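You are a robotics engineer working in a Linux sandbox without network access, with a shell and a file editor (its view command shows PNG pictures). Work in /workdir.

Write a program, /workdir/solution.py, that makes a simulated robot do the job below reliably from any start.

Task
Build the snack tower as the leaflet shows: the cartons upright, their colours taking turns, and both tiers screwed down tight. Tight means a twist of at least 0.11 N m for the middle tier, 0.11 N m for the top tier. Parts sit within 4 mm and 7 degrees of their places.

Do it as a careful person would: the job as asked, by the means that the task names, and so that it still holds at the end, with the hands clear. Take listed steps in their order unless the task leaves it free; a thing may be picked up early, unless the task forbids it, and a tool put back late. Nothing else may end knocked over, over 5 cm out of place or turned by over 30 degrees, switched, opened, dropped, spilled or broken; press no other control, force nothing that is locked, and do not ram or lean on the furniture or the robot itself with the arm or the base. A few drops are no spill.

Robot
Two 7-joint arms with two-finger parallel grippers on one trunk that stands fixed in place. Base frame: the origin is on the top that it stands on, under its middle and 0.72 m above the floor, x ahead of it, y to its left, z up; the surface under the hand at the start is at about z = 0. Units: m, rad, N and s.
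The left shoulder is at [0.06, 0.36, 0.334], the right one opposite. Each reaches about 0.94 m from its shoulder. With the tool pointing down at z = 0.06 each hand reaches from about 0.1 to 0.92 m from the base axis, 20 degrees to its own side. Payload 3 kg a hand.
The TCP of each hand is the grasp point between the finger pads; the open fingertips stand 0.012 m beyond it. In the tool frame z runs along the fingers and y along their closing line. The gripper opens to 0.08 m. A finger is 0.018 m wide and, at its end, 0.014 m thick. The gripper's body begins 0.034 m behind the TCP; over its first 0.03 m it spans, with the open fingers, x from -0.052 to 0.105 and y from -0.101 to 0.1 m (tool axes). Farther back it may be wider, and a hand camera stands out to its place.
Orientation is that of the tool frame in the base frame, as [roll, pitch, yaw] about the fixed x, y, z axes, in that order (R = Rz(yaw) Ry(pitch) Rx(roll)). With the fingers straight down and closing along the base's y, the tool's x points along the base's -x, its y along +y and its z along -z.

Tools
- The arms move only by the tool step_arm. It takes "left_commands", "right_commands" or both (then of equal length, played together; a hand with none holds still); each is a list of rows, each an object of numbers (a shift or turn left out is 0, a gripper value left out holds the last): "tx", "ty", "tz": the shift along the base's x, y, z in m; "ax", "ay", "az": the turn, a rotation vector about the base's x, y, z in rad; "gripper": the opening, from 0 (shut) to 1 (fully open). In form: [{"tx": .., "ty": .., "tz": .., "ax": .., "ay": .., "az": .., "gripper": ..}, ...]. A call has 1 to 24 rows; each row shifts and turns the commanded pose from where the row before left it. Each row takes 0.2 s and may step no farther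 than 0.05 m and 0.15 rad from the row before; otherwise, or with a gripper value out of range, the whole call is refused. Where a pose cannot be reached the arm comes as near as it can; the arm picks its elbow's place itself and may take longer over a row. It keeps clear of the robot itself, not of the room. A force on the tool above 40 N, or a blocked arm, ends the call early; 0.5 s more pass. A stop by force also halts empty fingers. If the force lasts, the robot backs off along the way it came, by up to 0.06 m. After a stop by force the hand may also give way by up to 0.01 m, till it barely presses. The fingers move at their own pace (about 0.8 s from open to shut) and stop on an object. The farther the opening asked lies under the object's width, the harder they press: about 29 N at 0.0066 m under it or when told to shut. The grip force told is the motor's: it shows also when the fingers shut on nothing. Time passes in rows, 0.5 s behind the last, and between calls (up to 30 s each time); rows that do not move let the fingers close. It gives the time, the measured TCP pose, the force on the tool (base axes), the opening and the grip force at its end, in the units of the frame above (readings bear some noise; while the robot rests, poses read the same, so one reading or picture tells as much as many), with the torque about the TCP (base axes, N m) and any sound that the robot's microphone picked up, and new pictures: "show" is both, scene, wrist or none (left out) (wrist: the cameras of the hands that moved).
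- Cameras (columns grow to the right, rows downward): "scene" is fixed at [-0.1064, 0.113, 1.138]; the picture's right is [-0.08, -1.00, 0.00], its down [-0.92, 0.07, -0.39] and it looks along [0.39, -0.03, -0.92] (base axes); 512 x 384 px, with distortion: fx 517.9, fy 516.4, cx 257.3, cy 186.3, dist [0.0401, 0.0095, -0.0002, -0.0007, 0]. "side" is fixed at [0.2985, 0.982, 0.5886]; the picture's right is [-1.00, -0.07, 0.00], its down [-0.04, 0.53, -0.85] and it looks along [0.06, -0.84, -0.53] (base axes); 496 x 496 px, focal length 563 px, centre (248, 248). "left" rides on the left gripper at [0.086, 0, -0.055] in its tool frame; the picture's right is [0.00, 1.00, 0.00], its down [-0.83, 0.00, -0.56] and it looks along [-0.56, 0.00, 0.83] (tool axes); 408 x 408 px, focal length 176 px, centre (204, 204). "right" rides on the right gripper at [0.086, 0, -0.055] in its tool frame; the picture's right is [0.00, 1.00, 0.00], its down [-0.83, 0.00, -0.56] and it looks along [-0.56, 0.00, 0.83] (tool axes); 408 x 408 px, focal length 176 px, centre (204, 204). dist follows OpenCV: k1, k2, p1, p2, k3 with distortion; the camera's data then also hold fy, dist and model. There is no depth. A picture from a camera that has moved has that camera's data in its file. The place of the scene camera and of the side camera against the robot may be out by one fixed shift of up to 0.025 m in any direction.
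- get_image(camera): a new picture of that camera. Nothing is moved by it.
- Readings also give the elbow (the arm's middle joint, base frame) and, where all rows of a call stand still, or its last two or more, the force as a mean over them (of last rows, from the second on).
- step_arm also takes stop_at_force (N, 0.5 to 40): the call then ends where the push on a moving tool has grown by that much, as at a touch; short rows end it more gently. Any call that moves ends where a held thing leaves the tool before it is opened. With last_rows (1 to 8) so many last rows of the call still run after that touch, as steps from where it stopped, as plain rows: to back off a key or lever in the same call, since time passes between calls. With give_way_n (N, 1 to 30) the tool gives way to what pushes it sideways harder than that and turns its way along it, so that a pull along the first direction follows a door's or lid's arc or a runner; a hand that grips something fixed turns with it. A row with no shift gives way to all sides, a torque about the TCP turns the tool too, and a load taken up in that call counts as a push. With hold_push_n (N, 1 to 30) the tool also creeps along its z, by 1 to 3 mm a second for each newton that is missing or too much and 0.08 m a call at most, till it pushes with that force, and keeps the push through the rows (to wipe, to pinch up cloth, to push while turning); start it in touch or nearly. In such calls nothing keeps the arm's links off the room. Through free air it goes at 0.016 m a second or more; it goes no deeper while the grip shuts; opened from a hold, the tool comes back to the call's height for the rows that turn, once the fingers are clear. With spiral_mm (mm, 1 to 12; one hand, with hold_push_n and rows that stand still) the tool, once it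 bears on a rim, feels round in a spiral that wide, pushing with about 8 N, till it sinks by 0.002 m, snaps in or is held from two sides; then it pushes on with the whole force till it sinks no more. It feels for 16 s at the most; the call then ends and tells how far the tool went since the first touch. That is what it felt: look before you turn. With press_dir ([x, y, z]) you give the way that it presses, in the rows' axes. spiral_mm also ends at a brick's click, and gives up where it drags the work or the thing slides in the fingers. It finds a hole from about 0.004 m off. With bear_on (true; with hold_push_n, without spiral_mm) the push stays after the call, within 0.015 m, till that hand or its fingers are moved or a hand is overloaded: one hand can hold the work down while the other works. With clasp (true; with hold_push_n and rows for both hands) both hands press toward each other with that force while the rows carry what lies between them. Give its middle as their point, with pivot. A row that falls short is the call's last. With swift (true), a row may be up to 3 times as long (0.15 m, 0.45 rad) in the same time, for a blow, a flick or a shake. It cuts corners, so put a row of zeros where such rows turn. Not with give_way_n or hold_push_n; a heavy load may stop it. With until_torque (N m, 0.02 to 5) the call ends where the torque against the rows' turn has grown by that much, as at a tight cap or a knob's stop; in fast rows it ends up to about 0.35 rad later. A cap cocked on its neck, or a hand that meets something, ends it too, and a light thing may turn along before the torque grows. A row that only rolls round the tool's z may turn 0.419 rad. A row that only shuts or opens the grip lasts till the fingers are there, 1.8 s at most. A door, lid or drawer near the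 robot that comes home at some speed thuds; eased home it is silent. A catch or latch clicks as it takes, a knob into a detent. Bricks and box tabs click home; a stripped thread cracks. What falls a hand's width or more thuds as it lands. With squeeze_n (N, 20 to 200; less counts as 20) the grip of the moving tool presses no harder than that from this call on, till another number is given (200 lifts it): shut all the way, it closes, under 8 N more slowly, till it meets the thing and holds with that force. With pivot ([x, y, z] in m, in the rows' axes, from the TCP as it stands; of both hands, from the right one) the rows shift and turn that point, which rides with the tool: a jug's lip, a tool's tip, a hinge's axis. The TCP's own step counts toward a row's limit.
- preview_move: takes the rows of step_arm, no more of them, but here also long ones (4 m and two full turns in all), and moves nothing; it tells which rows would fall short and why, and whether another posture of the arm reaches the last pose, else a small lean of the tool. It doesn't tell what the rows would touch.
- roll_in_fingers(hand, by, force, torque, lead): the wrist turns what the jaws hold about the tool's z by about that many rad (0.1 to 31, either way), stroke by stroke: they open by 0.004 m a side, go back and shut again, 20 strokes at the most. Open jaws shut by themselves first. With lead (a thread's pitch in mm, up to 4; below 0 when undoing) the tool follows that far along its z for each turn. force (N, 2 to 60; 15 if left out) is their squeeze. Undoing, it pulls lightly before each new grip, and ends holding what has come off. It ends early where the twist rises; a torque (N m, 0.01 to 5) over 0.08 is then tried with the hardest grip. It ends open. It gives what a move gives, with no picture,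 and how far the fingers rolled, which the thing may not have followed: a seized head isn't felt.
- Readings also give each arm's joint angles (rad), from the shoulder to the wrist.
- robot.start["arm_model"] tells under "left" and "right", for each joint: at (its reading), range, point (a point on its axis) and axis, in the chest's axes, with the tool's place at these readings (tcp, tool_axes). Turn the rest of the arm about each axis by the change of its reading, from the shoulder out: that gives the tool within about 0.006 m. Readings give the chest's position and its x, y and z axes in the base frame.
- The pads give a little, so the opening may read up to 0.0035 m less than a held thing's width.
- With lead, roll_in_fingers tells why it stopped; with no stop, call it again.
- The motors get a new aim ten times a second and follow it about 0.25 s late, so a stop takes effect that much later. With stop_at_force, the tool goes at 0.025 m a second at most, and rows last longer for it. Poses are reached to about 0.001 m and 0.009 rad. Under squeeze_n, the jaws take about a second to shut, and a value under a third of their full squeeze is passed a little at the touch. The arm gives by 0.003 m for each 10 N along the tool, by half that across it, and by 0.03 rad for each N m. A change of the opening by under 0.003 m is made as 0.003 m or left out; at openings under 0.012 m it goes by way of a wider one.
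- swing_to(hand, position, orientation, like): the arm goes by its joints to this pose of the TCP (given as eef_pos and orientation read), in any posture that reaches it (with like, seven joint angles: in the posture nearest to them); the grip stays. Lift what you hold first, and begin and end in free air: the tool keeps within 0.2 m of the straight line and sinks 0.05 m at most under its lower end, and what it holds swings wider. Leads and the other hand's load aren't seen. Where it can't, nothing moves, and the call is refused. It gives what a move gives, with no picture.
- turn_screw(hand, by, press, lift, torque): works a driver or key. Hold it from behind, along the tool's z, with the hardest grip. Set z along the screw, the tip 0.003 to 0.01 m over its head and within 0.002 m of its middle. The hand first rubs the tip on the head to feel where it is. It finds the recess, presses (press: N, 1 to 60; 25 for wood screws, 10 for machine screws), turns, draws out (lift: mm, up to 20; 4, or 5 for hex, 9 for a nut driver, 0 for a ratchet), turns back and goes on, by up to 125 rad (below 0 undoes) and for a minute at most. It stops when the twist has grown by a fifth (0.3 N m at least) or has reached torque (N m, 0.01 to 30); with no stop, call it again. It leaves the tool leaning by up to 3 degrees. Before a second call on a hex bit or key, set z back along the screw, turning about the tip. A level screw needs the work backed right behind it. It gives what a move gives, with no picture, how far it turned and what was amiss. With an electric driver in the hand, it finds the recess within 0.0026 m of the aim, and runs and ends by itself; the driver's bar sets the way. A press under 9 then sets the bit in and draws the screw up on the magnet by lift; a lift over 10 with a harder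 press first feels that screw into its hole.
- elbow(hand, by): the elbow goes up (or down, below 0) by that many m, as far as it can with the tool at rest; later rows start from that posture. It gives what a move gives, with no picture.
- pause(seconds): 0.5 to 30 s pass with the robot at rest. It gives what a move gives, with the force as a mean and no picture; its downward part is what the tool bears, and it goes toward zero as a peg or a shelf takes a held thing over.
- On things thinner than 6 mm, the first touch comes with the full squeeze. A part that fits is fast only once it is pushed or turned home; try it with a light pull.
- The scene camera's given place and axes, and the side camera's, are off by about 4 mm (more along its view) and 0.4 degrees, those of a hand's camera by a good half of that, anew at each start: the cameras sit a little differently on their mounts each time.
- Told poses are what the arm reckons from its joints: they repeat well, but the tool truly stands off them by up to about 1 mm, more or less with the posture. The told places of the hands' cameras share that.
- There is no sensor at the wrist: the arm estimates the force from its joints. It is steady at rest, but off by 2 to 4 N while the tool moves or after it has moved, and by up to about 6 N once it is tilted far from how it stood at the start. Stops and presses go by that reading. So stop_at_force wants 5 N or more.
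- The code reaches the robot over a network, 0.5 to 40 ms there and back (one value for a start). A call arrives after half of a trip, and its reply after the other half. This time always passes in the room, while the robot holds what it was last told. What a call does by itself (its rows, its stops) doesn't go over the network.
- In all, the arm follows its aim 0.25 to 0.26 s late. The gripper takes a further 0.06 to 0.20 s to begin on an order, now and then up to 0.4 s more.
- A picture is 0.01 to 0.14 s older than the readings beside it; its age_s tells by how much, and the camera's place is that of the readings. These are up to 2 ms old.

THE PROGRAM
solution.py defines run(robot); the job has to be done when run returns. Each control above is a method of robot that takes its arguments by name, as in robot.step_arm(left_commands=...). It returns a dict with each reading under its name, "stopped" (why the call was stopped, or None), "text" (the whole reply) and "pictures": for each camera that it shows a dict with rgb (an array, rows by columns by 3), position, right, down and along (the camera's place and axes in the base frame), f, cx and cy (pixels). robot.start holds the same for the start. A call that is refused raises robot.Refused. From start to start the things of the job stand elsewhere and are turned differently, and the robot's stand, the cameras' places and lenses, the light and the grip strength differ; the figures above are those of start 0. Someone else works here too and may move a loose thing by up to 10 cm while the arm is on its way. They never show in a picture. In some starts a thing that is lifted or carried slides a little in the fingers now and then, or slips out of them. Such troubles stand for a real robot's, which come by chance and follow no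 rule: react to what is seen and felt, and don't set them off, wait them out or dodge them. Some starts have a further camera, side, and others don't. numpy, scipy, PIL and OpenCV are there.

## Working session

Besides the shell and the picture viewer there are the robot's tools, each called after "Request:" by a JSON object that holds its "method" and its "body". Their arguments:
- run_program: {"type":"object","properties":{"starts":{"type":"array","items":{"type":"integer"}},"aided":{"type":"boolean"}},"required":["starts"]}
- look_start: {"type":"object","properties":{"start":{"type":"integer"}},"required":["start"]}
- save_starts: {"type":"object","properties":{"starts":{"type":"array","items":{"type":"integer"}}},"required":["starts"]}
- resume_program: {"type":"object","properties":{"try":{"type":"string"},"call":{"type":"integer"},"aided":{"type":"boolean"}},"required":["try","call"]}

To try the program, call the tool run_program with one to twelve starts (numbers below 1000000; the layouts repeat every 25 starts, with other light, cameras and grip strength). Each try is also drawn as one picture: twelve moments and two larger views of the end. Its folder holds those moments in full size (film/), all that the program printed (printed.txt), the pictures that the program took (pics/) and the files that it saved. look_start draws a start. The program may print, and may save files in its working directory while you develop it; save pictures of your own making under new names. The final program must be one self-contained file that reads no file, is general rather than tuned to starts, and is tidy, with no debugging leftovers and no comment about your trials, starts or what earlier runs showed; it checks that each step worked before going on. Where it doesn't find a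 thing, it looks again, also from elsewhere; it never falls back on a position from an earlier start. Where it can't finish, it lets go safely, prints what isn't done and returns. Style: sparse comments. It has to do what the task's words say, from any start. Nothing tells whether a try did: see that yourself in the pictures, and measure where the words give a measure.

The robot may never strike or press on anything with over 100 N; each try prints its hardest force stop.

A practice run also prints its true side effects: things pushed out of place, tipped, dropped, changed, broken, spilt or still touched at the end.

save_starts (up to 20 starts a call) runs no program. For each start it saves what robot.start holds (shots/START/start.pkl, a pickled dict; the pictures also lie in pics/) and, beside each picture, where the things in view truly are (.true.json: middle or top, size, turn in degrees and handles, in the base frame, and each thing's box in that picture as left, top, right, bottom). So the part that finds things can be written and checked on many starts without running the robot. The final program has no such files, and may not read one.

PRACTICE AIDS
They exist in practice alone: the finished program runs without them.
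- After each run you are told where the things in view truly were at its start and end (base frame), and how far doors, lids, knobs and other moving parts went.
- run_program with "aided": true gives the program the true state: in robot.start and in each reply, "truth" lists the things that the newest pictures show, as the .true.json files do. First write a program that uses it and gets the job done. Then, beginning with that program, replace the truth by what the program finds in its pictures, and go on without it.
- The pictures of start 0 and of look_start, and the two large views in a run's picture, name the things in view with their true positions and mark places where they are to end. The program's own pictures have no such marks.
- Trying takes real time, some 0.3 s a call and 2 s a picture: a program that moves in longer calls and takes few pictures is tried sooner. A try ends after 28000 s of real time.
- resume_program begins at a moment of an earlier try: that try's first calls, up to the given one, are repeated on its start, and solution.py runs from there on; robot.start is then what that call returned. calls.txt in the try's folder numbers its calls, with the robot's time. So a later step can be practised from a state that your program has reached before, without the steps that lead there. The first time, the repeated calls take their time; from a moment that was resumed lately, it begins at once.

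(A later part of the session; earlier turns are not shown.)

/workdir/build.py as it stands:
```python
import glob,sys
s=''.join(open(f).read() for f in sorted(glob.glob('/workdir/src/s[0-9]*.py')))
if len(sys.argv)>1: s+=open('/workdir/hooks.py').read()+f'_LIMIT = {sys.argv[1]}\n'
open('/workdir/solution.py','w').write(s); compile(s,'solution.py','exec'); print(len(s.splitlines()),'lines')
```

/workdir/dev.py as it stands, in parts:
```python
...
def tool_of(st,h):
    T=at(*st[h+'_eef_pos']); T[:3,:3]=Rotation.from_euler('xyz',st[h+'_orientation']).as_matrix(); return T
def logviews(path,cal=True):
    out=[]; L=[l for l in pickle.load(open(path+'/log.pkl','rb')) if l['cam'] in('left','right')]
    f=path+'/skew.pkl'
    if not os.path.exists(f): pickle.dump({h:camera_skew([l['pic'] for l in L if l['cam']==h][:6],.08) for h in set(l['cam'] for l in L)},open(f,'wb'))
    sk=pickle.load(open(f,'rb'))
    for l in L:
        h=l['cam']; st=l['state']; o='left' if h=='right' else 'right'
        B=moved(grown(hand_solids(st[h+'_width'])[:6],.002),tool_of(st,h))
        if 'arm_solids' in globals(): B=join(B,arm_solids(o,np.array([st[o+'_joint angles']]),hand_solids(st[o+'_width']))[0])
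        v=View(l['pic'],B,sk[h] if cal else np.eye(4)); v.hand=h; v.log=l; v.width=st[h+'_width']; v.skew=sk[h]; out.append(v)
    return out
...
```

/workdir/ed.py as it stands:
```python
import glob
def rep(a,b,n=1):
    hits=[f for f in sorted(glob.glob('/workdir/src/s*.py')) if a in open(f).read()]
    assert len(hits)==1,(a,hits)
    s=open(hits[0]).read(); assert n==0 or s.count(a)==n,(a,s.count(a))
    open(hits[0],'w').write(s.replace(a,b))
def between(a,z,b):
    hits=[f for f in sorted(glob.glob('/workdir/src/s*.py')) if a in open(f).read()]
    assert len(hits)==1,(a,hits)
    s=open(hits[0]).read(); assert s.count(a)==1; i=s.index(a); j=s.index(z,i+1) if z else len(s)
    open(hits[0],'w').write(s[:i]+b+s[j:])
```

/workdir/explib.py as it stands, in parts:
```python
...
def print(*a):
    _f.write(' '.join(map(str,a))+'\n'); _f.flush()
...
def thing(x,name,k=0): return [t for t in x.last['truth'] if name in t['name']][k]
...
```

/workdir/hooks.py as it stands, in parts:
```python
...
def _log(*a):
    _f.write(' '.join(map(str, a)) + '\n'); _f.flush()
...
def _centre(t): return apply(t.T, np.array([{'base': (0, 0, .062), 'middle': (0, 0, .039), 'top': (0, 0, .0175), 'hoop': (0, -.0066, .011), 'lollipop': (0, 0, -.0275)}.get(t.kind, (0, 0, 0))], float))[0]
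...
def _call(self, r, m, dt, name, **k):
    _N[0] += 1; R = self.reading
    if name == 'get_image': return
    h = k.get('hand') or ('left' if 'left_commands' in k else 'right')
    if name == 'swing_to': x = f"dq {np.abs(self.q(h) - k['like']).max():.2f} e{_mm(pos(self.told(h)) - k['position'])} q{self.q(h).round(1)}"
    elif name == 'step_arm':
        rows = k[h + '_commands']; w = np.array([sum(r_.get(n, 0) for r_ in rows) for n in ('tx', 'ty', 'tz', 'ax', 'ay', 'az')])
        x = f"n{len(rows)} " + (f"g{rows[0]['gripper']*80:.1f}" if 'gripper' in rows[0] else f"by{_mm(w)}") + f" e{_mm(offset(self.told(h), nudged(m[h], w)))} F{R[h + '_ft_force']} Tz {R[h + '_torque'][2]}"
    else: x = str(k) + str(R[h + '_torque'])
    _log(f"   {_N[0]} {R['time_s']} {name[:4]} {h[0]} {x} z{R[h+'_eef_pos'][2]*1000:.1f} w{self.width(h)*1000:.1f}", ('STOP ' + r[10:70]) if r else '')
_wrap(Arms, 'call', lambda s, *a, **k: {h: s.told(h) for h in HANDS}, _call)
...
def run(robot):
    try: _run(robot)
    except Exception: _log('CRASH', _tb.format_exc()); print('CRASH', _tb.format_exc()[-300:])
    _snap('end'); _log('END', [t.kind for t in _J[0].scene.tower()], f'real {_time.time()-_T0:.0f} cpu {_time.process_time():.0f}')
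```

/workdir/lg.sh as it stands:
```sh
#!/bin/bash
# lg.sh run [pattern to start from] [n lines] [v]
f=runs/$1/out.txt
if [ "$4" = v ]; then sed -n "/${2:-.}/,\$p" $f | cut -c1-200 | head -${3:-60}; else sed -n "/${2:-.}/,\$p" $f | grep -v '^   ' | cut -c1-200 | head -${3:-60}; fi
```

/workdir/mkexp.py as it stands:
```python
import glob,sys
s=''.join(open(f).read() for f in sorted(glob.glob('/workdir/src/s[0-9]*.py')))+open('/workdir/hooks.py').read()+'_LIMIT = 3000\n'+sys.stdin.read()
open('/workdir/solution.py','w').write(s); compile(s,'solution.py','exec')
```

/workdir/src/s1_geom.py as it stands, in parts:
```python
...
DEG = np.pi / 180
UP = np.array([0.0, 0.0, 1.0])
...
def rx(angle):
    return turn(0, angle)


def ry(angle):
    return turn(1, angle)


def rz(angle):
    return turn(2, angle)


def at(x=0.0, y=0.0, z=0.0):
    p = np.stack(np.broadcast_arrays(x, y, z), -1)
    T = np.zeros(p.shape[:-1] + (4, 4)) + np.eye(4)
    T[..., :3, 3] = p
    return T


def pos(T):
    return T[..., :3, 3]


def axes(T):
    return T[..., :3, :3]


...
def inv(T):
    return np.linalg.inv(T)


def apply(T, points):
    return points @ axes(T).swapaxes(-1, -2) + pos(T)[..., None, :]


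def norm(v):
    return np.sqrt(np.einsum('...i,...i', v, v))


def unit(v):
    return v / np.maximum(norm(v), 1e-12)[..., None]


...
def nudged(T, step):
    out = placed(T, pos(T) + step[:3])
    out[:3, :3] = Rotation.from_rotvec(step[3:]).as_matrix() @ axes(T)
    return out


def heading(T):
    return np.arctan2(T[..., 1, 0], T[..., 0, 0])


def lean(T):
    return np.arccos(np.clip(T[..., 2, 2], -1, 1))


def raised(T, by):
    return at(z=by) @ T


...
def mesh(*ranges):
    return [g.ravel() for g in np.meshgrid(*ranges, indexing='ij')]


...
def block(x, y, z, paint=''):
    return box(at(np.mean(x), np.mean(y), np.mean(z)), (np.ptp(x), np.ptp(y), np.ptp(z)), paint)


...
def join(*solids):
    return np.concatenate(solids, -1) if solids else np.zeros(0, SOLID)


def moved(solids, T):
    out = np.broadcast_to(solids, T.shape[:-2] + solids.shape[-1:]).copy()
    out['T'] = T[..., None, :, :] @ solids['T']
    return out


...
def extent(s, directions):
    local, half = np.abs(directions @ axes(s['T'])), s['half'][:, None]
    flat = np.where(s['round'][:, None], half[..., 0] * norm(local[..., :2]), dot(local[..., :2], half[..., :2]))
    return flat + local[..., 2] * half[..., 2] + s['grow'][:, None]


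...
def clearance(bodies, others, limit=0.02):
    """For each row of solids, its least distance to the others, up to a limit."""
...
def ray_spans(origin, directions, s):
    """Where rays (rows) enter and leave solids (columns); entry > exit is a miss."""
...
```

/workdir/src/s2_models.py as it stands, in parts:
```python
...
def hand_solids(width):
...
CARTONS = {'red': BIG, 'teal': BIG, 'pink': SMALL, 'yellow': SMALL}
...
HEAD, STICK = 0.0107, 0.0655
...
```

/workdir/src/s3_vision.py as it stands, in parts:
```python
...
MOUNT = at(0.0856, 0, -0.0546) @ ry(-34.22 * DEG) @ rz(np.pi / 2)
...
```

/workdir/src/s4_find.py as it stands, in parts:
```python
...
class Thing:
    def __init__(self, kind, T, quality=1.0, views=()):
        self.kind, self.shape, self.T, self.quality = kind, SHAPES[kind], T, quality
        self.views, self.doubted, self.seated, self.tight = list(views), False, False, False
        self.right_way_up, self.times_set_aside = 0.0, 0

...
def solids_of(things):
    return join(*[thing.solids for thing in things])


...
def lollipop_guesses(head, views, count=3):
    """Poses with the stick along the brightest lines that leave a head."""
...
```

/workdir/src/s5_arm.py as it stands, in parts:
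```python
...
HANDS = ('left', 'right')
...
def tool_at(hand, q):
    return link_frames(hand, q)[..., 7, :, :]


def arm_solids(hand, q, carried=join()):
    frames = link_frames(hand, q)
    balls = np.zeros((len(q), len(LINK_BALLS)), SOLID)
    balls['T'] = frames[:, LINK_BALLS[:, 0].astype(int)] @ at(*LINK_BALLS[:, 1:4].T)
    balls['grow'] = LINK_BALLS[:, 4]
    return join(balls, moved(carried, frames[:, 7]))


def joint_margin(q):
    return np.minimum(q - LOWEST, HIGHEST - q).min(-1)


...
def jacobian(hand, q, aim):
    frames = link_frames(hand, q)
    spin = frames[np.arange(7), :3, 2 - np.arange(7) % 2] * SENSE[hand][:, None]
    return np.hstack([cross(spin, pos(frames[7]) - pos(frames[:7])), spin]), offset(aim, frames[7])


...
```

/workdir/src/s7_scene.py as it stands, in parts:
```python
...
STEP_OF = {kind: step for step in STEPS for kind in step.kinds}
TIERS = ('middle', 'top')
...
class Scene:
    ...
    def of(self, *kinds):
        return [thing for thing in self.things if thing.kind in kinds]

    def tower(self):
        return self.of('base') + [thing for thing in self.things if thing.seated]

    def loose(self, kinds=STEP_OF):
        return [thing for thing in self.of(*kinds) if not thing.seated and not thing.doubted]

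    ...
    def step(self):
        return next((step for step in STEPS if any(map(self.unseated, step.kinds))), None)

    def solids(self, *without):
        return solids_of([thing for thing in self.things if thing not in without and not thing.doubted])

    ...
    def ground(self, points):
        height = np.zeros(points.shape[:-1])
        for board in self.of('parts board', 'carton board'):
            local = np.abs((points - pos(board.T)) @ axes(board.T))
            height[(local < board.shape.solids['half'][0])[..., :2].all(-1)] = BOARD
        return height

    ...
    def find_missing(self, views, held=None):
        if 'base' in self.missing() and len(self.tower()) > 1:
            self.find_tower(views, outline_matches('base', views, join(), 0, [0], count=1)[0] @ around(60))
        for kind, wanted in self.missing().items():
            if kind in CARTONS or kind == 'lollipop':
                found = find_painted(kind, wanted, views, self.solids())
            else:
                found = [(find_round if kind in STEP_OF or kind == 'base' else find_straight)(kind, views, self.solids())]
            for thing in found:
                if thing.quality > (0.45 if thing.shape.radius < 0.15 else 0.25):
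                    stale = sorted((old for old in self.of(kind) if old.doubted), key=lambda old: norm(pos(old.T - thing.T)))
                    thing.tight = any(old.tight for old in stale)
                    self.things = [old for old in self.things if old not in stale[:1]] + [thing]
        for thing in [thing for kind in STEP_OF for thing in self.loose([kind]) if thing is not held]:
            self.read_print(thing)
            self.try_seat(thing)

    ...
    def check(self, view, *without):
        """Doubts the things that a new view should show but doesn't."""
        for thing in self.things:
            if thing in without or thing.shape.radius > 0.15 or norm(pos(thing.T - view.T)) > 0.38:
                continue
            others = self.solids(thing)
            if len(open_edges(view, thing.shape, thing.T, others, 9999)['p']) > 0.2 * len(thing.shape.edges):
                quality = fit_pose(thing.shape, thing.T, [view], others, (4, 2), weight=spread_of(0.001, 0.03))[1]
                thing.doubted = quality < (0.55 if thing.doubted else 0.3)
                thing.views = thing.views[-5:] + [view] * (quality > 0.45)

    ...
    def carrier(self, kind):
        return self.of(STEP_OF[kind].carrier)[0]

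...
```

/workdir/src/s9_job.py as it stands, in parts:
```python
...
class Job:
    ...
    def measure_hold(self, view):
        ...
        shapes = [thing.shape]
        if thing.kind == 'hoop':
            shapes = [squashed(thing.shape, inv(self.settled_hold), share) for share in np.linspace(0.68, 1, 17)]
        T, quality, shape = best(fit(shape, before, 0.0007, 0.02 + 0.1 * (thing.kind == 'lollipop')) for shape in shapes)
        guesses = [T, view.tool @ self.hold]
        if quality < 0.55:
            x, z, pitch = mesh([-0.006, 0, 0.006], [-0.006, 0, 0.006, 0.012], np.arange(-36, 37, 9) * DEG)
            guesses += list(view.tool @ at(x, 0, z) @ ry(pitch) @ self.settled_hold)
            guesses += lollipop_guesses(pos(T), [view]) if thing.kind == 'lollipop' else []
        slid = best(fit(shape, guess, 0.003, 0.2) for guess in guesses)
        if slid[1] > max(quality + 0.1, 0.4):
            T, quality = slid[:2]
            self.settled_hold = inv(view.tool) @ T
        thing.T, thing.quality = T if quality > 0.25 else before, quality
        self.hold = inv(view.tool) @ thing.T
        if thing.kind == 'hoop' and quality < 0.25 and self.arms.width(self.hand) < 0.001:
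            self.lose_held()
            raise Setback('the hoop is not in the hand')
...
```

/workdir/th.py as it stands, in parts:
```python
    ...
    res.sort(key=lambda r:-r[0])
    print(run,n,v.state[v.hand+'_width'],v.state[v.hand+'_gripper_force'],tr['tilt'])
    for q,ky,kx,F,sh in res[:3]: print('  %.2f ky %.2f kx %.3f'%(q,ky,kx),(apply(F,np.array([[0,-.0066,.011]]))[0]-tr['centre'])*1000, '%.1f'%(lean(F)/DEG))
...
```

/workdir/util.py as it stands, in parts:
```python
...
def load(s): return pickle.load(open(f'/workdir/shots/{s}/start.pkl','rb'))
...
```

Request:
{"method": "run_program", "body": {"starts": [14,1,8], "aided": true}}

```text
start 14: the program ran to its end; ended at 13 s after 18 calls; force stops 0; side effects: none; picture: runs/011_start14/film.png
truly, at the start (base frame, m): gold tower base middle [0.341, 0.005, 0.062], turned -87.0 degrees; red biscuit carton middle [0.45, 0.439, 0.052], turned 102.0 degrees; teal biscuit carton middle [0.261, 0.371, 0.052], turned 87.0 degrees; red biscuit carton middle [0.505, 0.147, 0.047], turned 164.0 degrees; teal biscuit carton middle [0.248, 0.237, 0.052], turned -174.0 degrees; red biscuit carton middle [0.445, 0.371, 0.052], turned -120.0 degrees; teal biscuit carton middle [0.367, 0.406, 0.052], turned -5.0 degrees; pink sweet carton middle [0.402, 0.284, 0.036], turned 65.0 degrees; yellow sweet carton middle [0.264, 0.313, 0.036], turned 133.0 degrees; pink sweet carton middle [0.268, 0.44, 0.036], turned 99.0 degrees; yellow sweet carton middle [0.317, 0.181, 0.036], turned 46.0 degrees; purple ribbon hoop middle [0.467, -0.425, 0.019], turned -155.0 degrees; orange lollipop middle [0.237, -0.414, 0.007], turned -62.0 degrees; orange lollipop middle [0.431, -0.293, 0.015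], turned 175.0 degrees; orange lollipop middle [0.354, -0.429, 0.015], turned -37.0 degrees; middle tier middle [0.296, -0.23, 0.047], turned 30.0 degrees
truly, at the end (base frame, m): gold tower base middle [0.341, 0.005, 0.062], turned -87.0 degrees; red biscuit carton middle [0.45, 0.439, 0.052], turned 102.0 degrees; teal biscuit carton middle [0.261, 0.371, 0.052], turned 87.0 degrees; red biscuit carton middle [0.505, 0.147, 0.047], turned 164.0 degrees; teal biscuit carton middle [0.248, 0.237, 0.052], turned -174.0 degrees; red biscuit carton middle [0.445, 0.371, 0.052], turned -120.0 degrees; teal biscuit carton middle [0.367, 0.406, 0.052], turned -5.0 degrees; pink sweet carton middle [0.402, 0.284, 0.036], turned 65.0 degrees; yellow sweet carton middle [0.264, 0.313, 0.036], turned 133.0 degrees; pink sweet carton middle [0.268, 0.44, 0.036], turned 99.0 degrees; yellow sweet carton middle [0.317, 0.181, 0.036], turned 46.0 degrees; purple ribbon hoop middle [0.467, -0.425, 0.019], turned -155.0 degrees; orange lollipop middle [0.237, -0.414, 0.007], turned -62.0 degrees; orange lollipop middle [0.431, -0.293, 0.015], turned 175.0 degrees; orange lollipop middle [0.354, -0.429, 0.015], turned -37.0 degrees; middle tier middle [0.296, -0.23, 0.047], turned 30.0 degrees
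CRASH gap] + [off[2] for off in pos(thing.T - self.free_seats(thing.kind)) if norm(off) < 0.008], key=abs)
                                                       ~~~~~~~~~~~~~~~^^^^^^^^^^^^
  File "solution.py", line 1374, in free_seats
    step = STEP_OF[kind]
           ~~~~~~~^^^^^^
KeyError: 'holder'

start 1: the program ran to its end; ended at 13 s after 18 calls; force stops 0; side effects: none; picture: runs/011_start1/film.png
truly, at the start (base frame, m): gold tower base middle [0.332, -0.095, 0.062], turned 9.0 degrees; red biscuit carton middle [0.254, 0.3, 0.052], turned -119.0 degrees; teal biscuit carton middle [0.247, 0.153, 0.052], turned 37.0 degrees; red biscuit carton middle [0.441, 0.064, 0.052], turned 22.0 degrees; teal biscuit carton middle [0.168, 0.07, 0.024], turned -176.0 degrees; red biscuit carton middle [0.495, 0.406, 0.024], turned -106.0 degrees; teal biscuit carton middle [0.315, 0.093, 0.052], turned 84.0 degrees; pink sweet carton middle [0.465, 0.281, 0.036], turned -15.0 degrees; yellow sweet carton middle [0.291, 0.204, 0.036], turned 18.0 degrees; pink sweet carton middle [0.24, 0.361, 0.028], turned -165.0 degrees; yellow sweet carton middle [0.408, 0.235, 0.036], turned 75.0 degrees; purple ribbon hoop middle [0.529, -0.506, 0.019], turned -101.0 degrees; orange lollipop middle [0.226, -0.497, 0.012], turned 105.0 degrees; orange lollipop middle [0.315, -0.49, 0.015], turned 5.0 degrees; orange lollipop middle [0.226, -0.556, 0.007], turned 15.0 degrees; middle tier middle [0.344, -0.333, 0.047], turned -97.0 degrees
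truly, at the end (base frame, m): gold tower base middle [0.332, -0.095, 0.062], turned 9.0 degrees; red biscuit carton middle [0.254, 0.3, 0.052], turned -119.0 degrees; teal biscuit carton middle [0.247, 0.153, 0.052], turned 37.0 degrees; red biscuit carton middle [0.441, 0.064, 0.052], turned 22.0 degrees; teal biscuit carton middle [0.168, 0.07, 0.024], turned -176.0 degrees; red biscuit carton middle [0.495, 0.406, 0.024], turned -106.0 degrees; teal biscuit carton middle [0.315, 0.093, 0.052], turned 84.0 degrees; pink sweet carton middle [0.465, 0.281, 0.036], turned -15.0 degrees; yellow sweet carton middle [0.291, 0.204, 0.036], turned 18.0 degrees; pink sweet carton middle [0.24, 0.361, 0.028], turned -165.0 degrees; yellow sweet carton middle [0.408, 0.235, 0.036], turned 75.0 degrees; purple ribbon hoop middle [0.529, -0.506, 0.019], turned -101.0 degrees; orange lollipop middle [0.226, -0.497, 0.012], turned 105.0 degrees; orange lollipop middle [0.315, -0.49, 0.015], turned 5.0 degrees; orange lollipop middle [0.226, -0.556, 0.007], turned 15.0 degrees; middle tier middle [0.344, -0.333, 0.047], turned -97.0 degrees
CRASH gap] + [off[2] for off in pos(thing.T - self.free_seats(thing.kind)) if norm(off) < 0.008], key=abs)
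                                                       ~~~~~~~~~~~~~~~^^^^^^^^^^^^
  File "solution.py", line 1374, in free_seats
    step = STEP_OF[kind]
           ~~~~~~~^^^^^^
KeyError: 'holder'

start 8: the program ran to its end; ended at 11 s after 18 calls; force stops 0; side effects: none; picture: runs/011_start8/film.png
truly, at the start (base frame, m): gold tower base middle [0.353, -0.004, 0.062], turned 4.0 degrees; red biscuit carton middle [0.448, 0.304, 0.052], turned 22.0 degrees; teal biscuit carton middle [0.241, 0.323, 0.052], turned 75.0 degrees; red biscuit carton middle [0.417, 0.226, 0.052], turned 2.0 degrees; teal biscuit carton middle [0.334, 0.289, 0.052], turned 151.0 degrees; red biscuit carton middle [0.284, 0.235, 0.052], turned 64.0 degrees; teal biscuit carton middle [0.357, 0.333, 0.052], turned -2.0 degrees; pink sweet carton middle [0.458, 0.353, 0.036], turned 17.0 degrees; yellow sweet carton middle [0.422, 0.474, 0.009], turned 169.0 degrees; pink sweet carton middle [0.251, 0.411, 0.036], turned 85.0 degrees; yellow sweet carton middle [0.363, 0.393, 0.036], turned 149.0 degrees; purple ribbon hoop middle [0.479, -0.399, 0.019], turned 176.0 degrees; orange lollipop middle [0.276, -0.327, 0.015], turned -6.0 degrees; orange lollipop middle [0.359, -0.432, 0.015], turned 83.0 degrees; orange lollipop middle [0.327, -0.479, 0.01], turned -62.0 degrees; middle tier middle [0.34, -0.223, 0.047], turned -88.0 degrees
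truly, at the end (base frame, m): gold tower base middle [0.353, -0.004, 0.062], turned 4.0 degrees; red biscuit carton middle [0.448, 0.304, 0.052], turned 22.0 degrees; teal biscuit carton middle [0.241, 0.323, 0.052], turned 75.0 degrees; red biscuit carton middle [0.417, 0.226, 0.052], turned 2.0 degrees; teal biscuit carton middle [0.334, 0.289, 0.052], turned 151.0 degrees; red biscuit carton middle [0.284, 0.235, 0.052], turned 64.0 degrees; teal biscuit carton middle [0.357, 0.333, 0.052], turned -2.0 degrees; pink sweet carton middle [0.458, 0.353, 0.036], turned 17.0 degrees; yellow sweet carton middle [0.422, 0.474, 0.009], turned 169.0 degrees; pink sweet carton middle [0.251, 0.411, 0.036], turned 85.0 degrees; yellow sweet carton middle [0.363, 0.393, 0.036], turned 149.0 degrees; purple ribbon hoop middle [0.479, -0.399, 0.019], turned 176.0 degrees; orange lollipop middle [0.276, -0.327, 0.015], turned -6.0 degrees; orange lollipop middle [0.359, -0.432, 0.015], turned 83.0 degrees; orange lollipop middle [0.327, -0.479, 0.01], turned -62.0 degrees; middle tier middle [0.34, -0.223, 0.047], turned -88.0 degrees
CRASH gap] + [off[2] for off in pos(thing.T - self.free_seats(thing.kind)) if norm(off) < 0.008], key=abs)
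                                                       ~~~~~~~~~~~~~~~^^^^^^^^^^^^
  File "solution.py", line 1374, in free_seats
    step = STEP_OF[kind]
           ~~~~~~~^^^^^^
KeyError: 'holder'
```

```bash
cd /workdir && export OMP_NUM_THREADS=1; python - <<'E'
from ed import *
rep('''        step = STEP_OF[kind]
        if not any(thing.kind == step.carrier for thing in self.tower()):''','''        step = STEP_OF.get(kind)
        if not step or not any(thing.kind == step.carrier for thing in self.tower()):''')
E
cat > mock.py <<'E'
"""mock.py layout [trouble seed]: kinematic stand-in for the simulator; log in runs/m<layout>/out.txt"""
import glob, sys, os, pickle, time
S=int(sys.argv[1]); SEED=int(sys.argv[2]) if len(sys.argv)>2 else 0
d=f'/workdir/runs/m{S}'; os.system(f'rm -rf {d}; mkdir -p {d}'); os.chdir(d)
exec(''.join(open(f).read() for f in sorted(glob.glob('/workdir/src/s[0-9]*.py')))+open('/workdir/hooks.py').read()+'_LIMIT=500\n')
RGB=dict(red=(160,45,45),teal=(30,120,115),pink=(205,105,160),yellow=(205,170,40),purple=(105,55,150),orange=(200,75,35),brown=(55,42,35),beige=(165,158,145),white=(215,215,215),wood=(165,125,85),paper=(205,203,195),plain=(110,70,40),gold=(170,135,45),table=(62,64,67))
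class Mock:
    class Refused(Exception): pass
    def __init__(s):
        s.w=Scene(); s.w.things=[Thing(k,T) for k,T in pickle.load(open(f'/workdir/worlds/{S}.pkl','rb'))]
        st=pickle.load(open(f'/workdir/shots/{S}/start.pkl','rb')); s.q={h:np.array(st[h+'_joint angles']) for h in HANDS}; s.wd={h:.08 for h in HANDS}
        s.held=None; s.t=0; s.rng=np.random.default_rng(SEED); s.notes=[]; s.start=s.reply(); s.moves=1
        for t in s.w.things: t.turned=0
    def note(s,m):
        _log('MOCK',m)
        if m not in s.notes: s.notes.append(m)
    def reply(s,stopped=None):
        s.t+=1; r=dict(time_s=s.t,stopped=stopped,text='',truth=[dict(name=t.kind,centre=_centre(t),tilt=round(lean(t.T)/DEG)) for t in s.w.things])
        for h in HANDS:
            T=tool_at(h,s.q[h]); r.update({h+'_eef_pos':pos(T).tolist(),h+'_orientation':Rotation.from_matrix(axes(T)).as_euler('xyz').tolist(),h+'_ft_force':[0,0,0],h+'_torque':[0,0,s.tq if hasattr(s,'tq') else 0],h+'_width':s.wd[h],h+'_joint angles':s.q[h].tolist(),h+'_gripper_force':0})
        return r
    def get_image(s,camera):
        T=tool_at(camera,s.q[camera]); C=T@MOUNT; eye=pos(C); v,u=np.mgrid[:408,:408]; D=np.stack([(u-203.5)/176,(v-203.5)/176,0*u+1.],-1)@axes(C).T
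        Z=np.where(D[...,2]<0,-(eye[2]+.0005)/np.minimum(D[...,2],-1e-6),9.); im=np.zeros((408,408,3))+RGB['table']; im[Z>1.2]=(170,172,168)
        for kind,sol in [(t.kind,t.solids) for t in s.w.things]+[('hand',moved(hand_solids(s.wd[camera])[:7],T))]:
            for k in range(len(sol)):
                o=sol[k]; c=apply(inv(C)@o['T'],np.stack(mesh(*[[-1,1]]*3),1)*(o['half']+o['grow']))
                if c[:,2].max()<.005: continue
                px=c[:,:2]/np.maximum(c[:,2:],.002)*176+204; a=np.clip(px.min(0)-1,0,408).astype(int); b=np.clip(px.max(0)+2,0,408).astype(int); sl=slice(a[1],b[1]),slice(a[0],b[0]); d=D[sl].reshape(-1,3)
                if not len(d): continue
                en,lv=[x[:,0] for x in ray_spans(eye,d,sol[k:k+1])]; hit=(en<lv)&(en>0)&(en<Z[sl].ravel()+.003*(o['half'][2]<.0002 and o['round']))
                p=apply(inv(o['T']),eye+d[hit]*en[hit,None]); n=np.eye(3)[(np.abs(p)-o['half']).argmax(1)]*np.sign(p) if o['half'].any() else unit(p)
                if o['round']: n=np.where((np.abs(p[:,2])>o['half'][2]-1e-6)[:,None],UP*np.sign(p[:,2:]),unit(p*(1,1,0)))
                col=np.zeros((len(p),3))+RGB['gold' if kind=='base' and k<2 else o['paint'] or {'lollipop':'orange','hand':'white'}.get(kind,'beige')]
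                if kind in CARTONS: col[(np.abs(n[:,1])>.5)&(np.hypot(p[:,0],p[:,2]+.185*CARTONS[kind][2])<.3*CARTONS[kind][0])]=(215,205,185)
                m=hit.reshape(Z[sl].shape); Z[sl][m]=en[hit]; im[sl][m]=col*(.75+.25*n@axes(o['T']).T@(.3,.2,.93))[:,None]
        im=cv2.GaussianBlur(im,None,.8)+s.rng.normal(0,1.5,im.shape)
        return dict(pictures={camera:dict(rgb=im.clip(0,255).astype(np.uint8),position=eye,right=C[:3,0],down=C[:3,1],along=C[:3,2],f=176,cx=204,cy=204)})
    def goto(s,h,q,pushing=False):
        was=tool_at(h,s.q[h]); s.q[h]=q; T=tool_at(h,q)
        if s.held and s.hh==h: s.held.T=T@s.hold
        A=join(arm_solids(h,q[None],hand_solids(s.wd[h]))[0][8:],*([s.held.solids] if s.held and not s.held.seated and not pushing else []))
        for t in s.w.things:
            if t is not s.held and (c:=clearance(A[None],t.solids,.001)[0])<0:
                if pushing and s.wd[h]==0 and t in s.w.loose(): t.T=at(*pos(T-was)*(1,1,0))@t.T
                elif c<-.0025: s.note(f'HIT {t.kind}')
    def drop(s):
        t,s.held=s.held,None; step=STEP_OF[t.kind]
        if t.seated: return
        for seat in (s.w.carrier(t.kind).T@step.seats):
            e=inv(seat)@t.T
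            if norm(pos(e)[:2])<.004 and -.004<e[2,3]<step.release+.004: t.seated=True; t.T=seat@rz(heading(e)); return
        if t.kind=='lollipop': t.T=at(*pos(t.T))@rz(np.arctan2(t.T[1,2],t.T[0,2]))@ry(82*DEG)
        low=t.solids[:1]; gap=low['T'][0,2,3]-extent(low,UP[None,None])[0,0]-s.w.ground(pos(t.T)[None])[0]
        if gap>.02:
            s.note('FELL '+t.kind)
            for r in np.arange(0,.2,.002):
                p=pos(t.T)*(1,1,0)+rz(s.rng.uniform(0,7))[:3,0]*r; T=at(*p)@at(z=s.w.ground(p[None])[0])@rz(s.rng.uniform(0,7))
                T=T@at(z=CARTONS[t.kind][1]/2)@rx(np.pi/2) if t.kind in CARTONS else T@at(z=HEAD)@ry(82*DEG) if t.kind=='lollipop' else T
                if clearance(moved(t.shape.solids,raised(T,.003))[None],s.w.solids(t))[0]>.001: break
            t.T=T
        else: t.T=raised(t.T,-gap)
    def trouble(s,h):
        if not SEED: return
        if s.held and not s.held.seated and s.rng.random()<.04:
            s.hold=at(s.rng.normal(0,.002),0,s.rng.uniform(0,.004))@ry(s.rng.normal(0,.12)*(1,.4)[s.held.kind not in CARTONS])@s.hold; s.held.T=tool_at(h,s.q[h])@s.hold; s.note('slid '+s.held.kind)
        if s.held and not s.held.seated and s.rng.random()<.025: s.note('slip '+s.held.kind); s.drop(); s.wd[h]=0; return 'the held thing left the tool'
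        if s.moves and s.rng.random()<.015:
            t=min(s.w.loose()+s.w.of('base'),key=lambda t:norm(pos(t.T-tool_at(h,s.q[h])))+9*(t is s.held)); grp=s.w.tower() if t.kind=='base' else [t]
            for _ in range(50):
                M=at(*pos(t.T)+rz(s.rng.uniform(0,7))[:3,0]*s.rng.uniform(.03,.1))@rz(s.rng.normal(0,.2))@at(*-pos(t.T))
                if s.w.ground(pos(M@t.T)[None])==s.w.ground(pos(t.T)[None]) and clearance(moved(solids_of(grp),raised(M,.004))[None],join(s.w.solids(*grp),moved(hand_solids(.08),tool_at(h,s.q[h]))))[0]>.003:
                    for g in grp: g.T=M@g.T
                    s.moves-=1; s.note('moved '+t.kind); break
    def swing_to(s,hand,position,orientation,like):
        for q in np.linspace(s.q[hand],like,8)[1:]: s.goto(hand,q)
        return s.reply(s.trouble(hand))
    def pause(s,seconds): return s.reply()
    def step_arm(s,left_commands=(),right_commands=(),until_torque=None,swift=False,stop_at_force=None,**k):
        s.tq=0
        for h,rows in (('left',left_commands),('right',right_commands)):
            if len(rows)>24: raise s.Refused('too many rows')
            for r in rows:
                w=np.array([r.get(n,0) for n in ('tx','ty','tz','ax','ay','az')],float); T=tool_at(h,s.q[h])
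                if norm(w[:3])>.05*(1+2*swift) or norm(w[3:])>(.45 if swift else .419 if not w[:5].any() else .15): raise s.Refused('row too long')
                if s.held and s.held.kind in TIERS and until_torque:
                    s.held.seated=True
                    if s.held.turned>18.8 and w[5]<0: s.tq=.5; return s.reply('stopped in row 1: the torque')
                    s.held.turned-=w[5]; w[2]=w[5]*.0015/6.283
                q=s.q[h]
                for aim in [nudged(T,w*f) for f in (.25,.5,.75,1,1,1)]: J,e=jacobian(h,q,aim); q=q+J@np.linalg.solve(J.T@J+1e-6*np.eye(6),e)
                if joint_margin(q)<0: s.note('LIMIT'); return s.reply()
                s.goto(h,q,bool(stop_at_force))
                if 'gripper' in r:
                    if r['gripper']>0:
                        if s.held and s.hh==h: s.drop()
                        s.wd[h]=r['gripper']*.08
                    elif not s.held:
                        jaw=moved(block((-.004,.004),(-s.wd[h]/2,s.wd[h]/2),(-.002,.008)),T); s.wd[h]=0
                        for t in s.w.of(*STEP_OF):
                            if clearance(jaw[None],t.solids)[0]<0:
                                s.held,s.hh,s.hold=t,h,inv(T)@t.T; s.wd[h]={'hoop':.0018,'middle':.0298,'top':.039,'lollipop':.0197}.get(t.kind) or float(CARTONS[t.kind][np.abs(s.hold[1,:3]).argmax()])
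                                if t.kind!='hoop': s.hold[1,3]=0
        return s.reply()
camera_skew=lambda *a: np.eye(4)
R=Mock(); run(R); L=open('out.txt').read()
print(S,SEED,'left:',[t.kind for t in R.w.loose()],'turned',[round(t.turned) for t in R.w.of(*TIERS)],'calls',R.t,'setbacks',L.count('SETBACK'),'aside',L.count('PUT aside'),'push',L.count('MOVE push'),R.notes,f'{time.time()-_T0:.0f}s')
E
(python mock.py 14 & python mock.py 1; wait)
```

```text
14 0 left: ['lollipop', 'lollipop', 'lollipop'] turned [19, 19] calls 278 setbacks 1 aside 0 push 0 ['HIT base', 'HIT middle'] 42s
1 0 left: ['lollipop', 'lollipop', 'lollipop'] turned [19, 19] calls 561 setbacks 82 aside 1 push 0 ['HIT base', 'HIT middle'] 140s
```

```bash
cd /workdir && ./lg.sh m14 'MOVE.*top' 24; ./lg.sh m1 'MOVE.*lolli' 18
```

```text
MOVE seat top[ 0.477 -0.197  0.009] lean 0 -> [0.343 0.005 0.183] lean 0 right cost 0.0 w40 tilt 0/0 [0.0s] real 38
  look v103 0.2s top q0.91 d(-0.0 -0.0 -0.1|0.0 0.0 -0.1) err(0.1 0.2 0.1) tilt 0.0/1;
  look v104 0.2s top q0.91 d(-0.0 0.0 -0.1|0.0 0.0 -0.5) err(0.1 0.2 0.0) tilt 0.0/1;
  look v105 0.2s hold q0.80 (0.1 -0.2 0.0|-0.4 -0.4 0.3) err(0.1 0.1 -0.0) tilt 0.9/1;
 PUT seat top[ 0.477 -0.197  0.125] lean 1 -> [0.343 0.005 0.183] lean 0 right cost 0.0 w40 tilt 1 [0.0s]
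  look v106 0.2s hold q0.55 (0.1 -0.1 0.2|-0.3 -0.2 0.1) err(0.1 0.0 -0.2) tilt 0.4/1; middle q0.80 d(-0.0 0.0 0.1|0.0 0.0 -0.0) err(0.0 0.0 -0.1) tilt 0.0/0;
  look v107 0.3s hold q0.56 (0.2 -0.2 0.1|-0.4 -0.3 0.1) err(-0.0 0.0 -0.1) tilt 0.2/0; middle q0.82 d(-0.0 -0.0 -0.0|0.0 0.0 0.0) err(-0.0 0.0 -0.1) tilt 0.0/0;
  look v108 0.2s hold q0.61 (0.2 -0.1 0.1|-0.3 -0.3 0.1) err(-0.0 0.0 -0.1) tilt 0.1/0;
 SEATED top (0.2 -0.3 0.2|0.0 0.0 0.0)
MOVE seat lollipop[ 0.434 -0.267  0.019] lean 82 -> [ 0.331 -0.003  0.266] lean 0 right cost 1.2 w21 tilt 10/72 [0.2s] real 41
  look v110 0.2s lollipop q0.94 d(0.1 0.2 0.0|0.5 -0.0 -0.1) err(0.1 -0.1 -0.3) tilt 81.7/82;
  look v111 0.2s lollipop q0.94 d(-0.0 0.0 0.3|-0.1 0.0 -0.1) err(0.0 -0.0 -0.0) tilt 81.8/82;
  look v112 0.2s hold q0.92 (0.8 -0.1 -0.3|-0.1 -4.0 0.2) err(0.1 -0.1 -1.3) tilt 79.1/82;
 PUT seat lollipop[ 0.435 -0.267  0.136] lean 79 -> [ 0.331 -0.003  0.266] lean 0 right cost 0.8 w21 tilt 68 [0.0s]
  look v113 0.8s hold q0.57 (-3.7 0.8 1.1|-51.2 20.4 -159.0) err(-15.2 23.2 34.0) tilt 104.6/3; top q0.78 d(0.0 0.0 0.0|0.0 0.0 0.0) err(0.1 0.3 -0.8) tilt 0.0/0; DOUBT top[0.34 0.01 0.18]
SETBACK things are not where they were
  look v114 0.2s hold q0.58 (-3.7 0.8 1.1|-51.2 20.4 -159.0) err(33.1 21.7 -19.0) tilt 31.8/82;
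 PUT None [0.0s]
END ['base', 'hoop', 'middle', 'top', 'teal', 'teal', 'teal', 'red', 'red', 'red', 'pink', 'pink', 'yellow', 'yellow'] real 42 cpu 42
MOVE seat lollipop[ 0.231 -0.58   0.012] lean 83 -> [ 0.345 -0.093  0.267] lean 0 right cost 1.8 w21 tilt 30/54 [0.1s] real 48
  look v119 0.1s lollipop q0.95 d(-0.1 0.0 -0.2|0.3 0.0 -0.1) err(-0.1 0.1 0.1) tilt 83.2/83; DOUBT lollipop[ 0.24 -0.5   0.  ]
SETBACK things are not where they were
  look v120 0.1s DOUBT lollipop[ 0.24 -0.5   0.  ]
  look v121 0.1s
MOVE seat lollipop[ 0.231 -0.58   0.012] lean 83 -> [ 0.345 -0.093  0.267] lean 0 right cost 2.6 w21 tilt 0/83 [0.2s] real 49
  look v122 0.2s lollipop q0.97 d(0.1 -0.1 -0.3|-0.3 -0.0 0.2) err(-0.0 -0.1 -0.4) tilt 82.9/83; DOUBT lollipop[ 0.24 -0.5   0.  ]
SETBACK things are not where they were
  look v123 0.1s DOUBT lollipop[ 0.24 -0.5   0.  ]
  look v124 0.1s
MOVE seat lollipop[ 0.231 -0.58   0.012] lean 83 -> [ 0.345 -0.093  0.267] lean 0 right cost 2.9 w21 tilt 30/54 [0.1s] real 50
  look v125 0.1s lollipop q0.97 d(-0.0 -0.0 -0.0|0.1 0.0 -0.0) err(-0.0 -0.1 -0.4) tilt 83.0/83; DOUBT lollipop[ 0.24 -0.5   0.  ]
SETBACK things are not where they were
  look v126 0.1s DOUBT lollipop[ 0.24 -0.5   0.  ]
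  look v127 0.1s
MOVE seat lollipop[ 0.231 -0.58   0.012] lean 83 -> [ 0.345 -0.093  0.267] lean 0 right cost 3.7 w21 tilt 0/83 [0.2s] real 51
  look v128 0.1s lollipop q0.97 d(-0.0 0.1 0.0|-0.1 -0.0 -0.0) err(-0.1 -0.1 -0.4) tilt 82.9/83; DOUBT lollipop[ 0.24 -0.5   0.  ]
SETBACK things are not where they were
```

```bash
cd /workdir && export OMP_NUM_THREADS=1; python - <<'E'
from ed import *
rep('''                thing.doubted = quality < (0.55 if thing.doubted else 0.3)
''','''                thing.false_alarms += thing.doubted and quality >= 0.55
                thing.doubted = quality < (0.55 if thing.doubted else 0.3 / 2 ** thing.false_alarms)
''')
rep("self.right_way_up, self.times_set_aside = 0.0, 0","self.right_way_up, self.times_set_aside, self.false_alarms = 0.0, 0, 0")
rep('''                    thing.tight = any(old.tight for old in stale)
''','''                    for old in stale[:1]:
                        thing.times_set_aside = old.times_set_aside
                        thing.false_alarms = (old.false_alarms + 1) * (norm(pos(old.T - thing.T)) < 0.005)
''')
rep('''            guesses += lollipop_guesses(pos(T), [view]) if thing.kind == 'lollipop' else []
''','')
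E
(python mock.py 14 & python mock.py 8; wait); python build.py 2400
```

```text
8 0 left: ['hoop', 'middle', 'top', 'teal', 'teal', 'red', 'red', 'red', 'pink', 'pink', 'yellow', 'lollipop', 'lollipop', 'lollipop', 'teal', 'yellow'] turned [0, 0] calls 10 setbacks 0 aside 0 push 0 [] 17s
14 0 left: ['lollipop'] turned [19, 19] calls 505 setbacks 69 aside 1 push 1 ['HIT base', 'HIT middle', 'HIT top'] 137s
2007 lines
```

Request:
{"method": "run_program", "body": {"starts": [14,1,8], "aided": true}}

```text
start 14: the program ran to its end; ended at 221 s after 177 calls; force stops 0; side effects: tower hoop is still touched; picture: runs/012_start14/film.png
truly, at the start (base frame, m): gold tower base middle [0.341, 0.005, 0.062], turned -87.0 degrees; red biscuit carton middle [0.45, 0.439, 0.052], turned 102.0 degrees; teal biscuit carton middle [0.261, 0.371, 0.052], turned 87.0 degrees; red biscuit carton middle [0.505, 0.147, 0.047], turned 164.0 degrees; teal biscuit carton middle [0.248, 0.237, 0.052], turned -174.0 degrees; red biscuit carton middle [0.445, 0.371, 0.052], turned -120.0 degrees; teal biscuit carton middle [0.367, 0.406, 0.052], turned -5.0 degrees; pink sweet carton middle [0.402, 0.284, 0.036], turned 65.0 degrees; yellow sweet carton middle [0.264, 0.313, 0.036], turned 133.0 degrees; pink sweet carton middle [0.268, 0.44, 0.036], turned 99.0 degrees; yellow sweet carton middle [0.317, 0.181, 0.036], turned 46.0 degrees; purple ribbon hoop middle [0.467, -0.425, 0.019], turned -155.0 degrees; orange lollipop middle [0.237, -0.414, 0.007], turned -62.0 degrees; orange lollipop middle [0.431, -0.293, 0.015], turned 175.0 degrees; orange lollipop middle [0.354, -0.429, 0.015], turned -37.0 degrees; middle tier middle [0.296, -0.23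, 0.047], turned 30.0 degrees
truly, at the end (base frame, m): gold tower base middle [0.341, 0.005, 0.062], turned -87.0 degrees; red biscuit carton middle [0.368, 0.059, 0.064], turned -27.0 degrees; teal biscuit carton middle [0.313, -0.05, 0.064], turned -28.0 degrees; red biscuit carton middle [0.375, -0.046, 0.064], turned 32.0 degrees; teal biscuit carton middle [0.308, 0.057, 0.064], turned 33.0 degrees; red biscuit carton middle [0.281, 0.002, 0.064], turned -88.0 degrees; teal biscuit carton middle [0.402, 0.008, 0.064], turned 93.0 degrees; pink sweet carton middle [0.402, 0.284, 0.036], turned 65.0 degrees; yellow sweet carton middle [0.264, 0.313, 0.036], turned 133.0 degrees; pink sweet carton middle [0.268, 0.44, 0.036], turned 99.0 degrees; yellow sweet carton middle [0.317, 0.181, 0.036], turned 46.0 degrees; purple ribbon hoop middle [0.344, 0.011, 0.138], turned 153.0 degrees; orange lollipop middle [0.237, -0.414, 0.007], turned -62.0 degrees; orange lollipop middle [0.431, -0.293, 0.015], turned 175.0 degrees; orange lollipop middle [0.354, -0.429, 0.015], turned -37.0 degrees; middle tier middle [0.296, -0.23, 0.047], turned 30.0 degrees

start 1: the program ran to its end; ended at 410 s after 287 calls; force stops 0; side effects: none; picture: runs/012_start1/film.png
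truly, at the start (base frame, m): gold tower base middle [0.332, -0.095, 0.062], turned 9.0 degrees; red biscuit carton middle [0.254, 0.3, 0.052], turned -119.0 degrees; teal biscuit carton middle [0.247, 0.153, 0.052], turned 37.0 degrees; red biscuit carton middle [0.441, 0.064, 0.052], turned 22.0 degrees; teal biscuit carton middle [0.168, 0.07, 0.024], turned -176.0 degrees; red biscuit carton middle [0.495, 0.406, 0.024], turned -106.0 degrees; teal biscuit carton middle [0.315, 0.093, 0.052], turned 84.0 degrees; pink sweet carton middle [0.465, 0.281, 0.036], turned -15.0 degrees; yellow sweet carton middle [0.291, 0.204, 0.036], turned 18.0 degrees; pink sweet carton middle [0.24, 0.361, 0.028], turned -165.0 degrees; yellow sweet carton middle [0.408, 0.235, 0.036], turned 75.0 degrees; purple ribbon hoop middle [0.529, -0.506, 0.019], turned -101.0 degrees; orange lollipop middle [0.226, -0.497, 0.012], turned 105.0 degrees; orange lollipop middle [0.315, -0.49, 0.015], turned 5.0 degrees; orange lollipop middle [0.226, -0.556, 0.007], turned 15.0 degrees; middle tier middle [0.344, -0.333, 0.047], turned -97.0 degrees
truly, at the end (base frame, m): gold tower base middle [0.332, -0.095, 0.062], turned 9.0 degrees; red biscuit carton middle [0.38, -0.056, 0.064], turned 128.0 degrees; teal biscuit carton middle [0.39, -0.117, 0.064], turned 70.0 degrees; red biscuit carton middle [0.275, -0.072, 0.064], turned -112.0 degrees; teal biscuit carton middle [0.284, -0.133, 0.064], turned -52.0 degrees; red biscuit carton middle [0.342, -0.154, 0.064], turned -171.0 degrees; teal biscuit carton middle [0.324, -0.036, 0.064], turned -171.0 degrees; pink sweet carton middle [0.465, 0.281, 0.036], turned -15.0 degrees; yellow sweet carton middle [0.291, 0.204,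 0.036], turned 18.0 degrees; pink sweet carton middle [0.24, 0.361, 0.028], turned -165.0 degrees; yellow sweet carton middle [0.408, 0.235, 0.036], turned 75.0 degrees; purple ribbon hoop middle [0.312, -0.109, 0.092], turned 0.0 degrees; orange lollipop middle [0.226, -0.497, 0.012], turned 105.0 degrees; orange lollipop middle [0.315, -0.49, 0.015], turned 5.0 degrees; orange lollipop middle [0.226, -0.556, 0.007], turned 15.0 degrees; middle tier middle [0.344, -0.333, 0.047], turned -97.0 degrees

start 8: the program ran to its end; ended at 424 s after 290 calls; force stops 0; side effects: none; picture: runs/012_start8/film.png
truly, at the start (base frame, m): gold tower base middle [0.353, -0.004, 0.062], turned 4.0 degrees; red biscuit carton middle [0.448, 0.304, 0.052], turned 22.0 degrees; teal biscuit carton middle [0.241, 0.323, 0.052], turned 75.0 degrees; red biscuit carton middle [0.417, 0.226, 0.052], turned 2.0 degrees; teal biscuit carton middle [0.334, 0.289, 0.052], turned 151.0 degrees; red biscuit carton middle [0.284, 0.235, 0.052], turned 64.0 degrees; teal biscuit carton middle [0.357, 0.333, 0.052], turned -2.0 degrees; pink sweet carton middle [0.458, 0.353, 0.036], turned 17.0 degrees; yellow sweet carton middle [0.422, 0.474, 0.009], turned 169.0 degrees; pink sweet carton middle [0.251, 0.411, 0.036], turned 85.0 degrees; yellow sweet carton middle [0.363, 0.393, 0.036], turned 149.0 degrees; purple ribbon hoop middle [0.479, -0.399, 0.019], turned 176.0 degrees; orange lollipop middle [0.276, -0.327, 0.015], turned -6.0 degrees; orange lollipop middle [0.359, -0.432, 0.015], turned 83.0 degrees; orange lollipop middle [0.327, -0.479, 0.01], turned -62.0 degrees; middle tier middle [0.34, -0.223, 0.047], turned -88.0 degrees
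truly, at the end (base frame, m): gold tower base middle [0.353, -0.004, 0.062], turned 4.0 degrees; red biscuit carton middle [0.403, 0.031, 0.064], turned 124.0 degrees; teal biscuit carton middle [0.348, 0.057, 0.064], turned -176.0 degrees; red biscuit carton middle [0.358, -0.065, 0.064], turned -175.0 degrees; teal biscuit carton middle [0.303, -0.038, 0.064], turned -56.0 degrees; red biscuit carton middle [0.298, 0.024, 0.064], turned -116.0 degrees; teal biscuit carton middle [0.409, -0.03, 0.064], turned 64.0 degrees; pink sweet carton middle [0.458, 0.353, 0.036], turned 17.0 degrees; yellow sweet carton middle [0.422, 0.474, 0.009], turned 169.0 degrees; pink sweet carton middle [0.251, 0.411, 0.036], turned 85.0 degrees; yellow sweet carton middle [0.363, 0.393, 0.036], turned 149.0 degrees; purple ribbon hoop middle [0.349, -0.005, 0.1], turned 7.0 degrees; orange lollipop middle [0.276, -0.327, 0.015], turned -6.0 degrees; orange lollipop middle [0.359, -0.432, 0.015], turned 83.0 degrees; orange lollipop middle [0.327, -0.479, 0.01], turned -62.0 degrees; middle tier middle [0.34, -0.223, 0.047], turned -88.0 degrees
```

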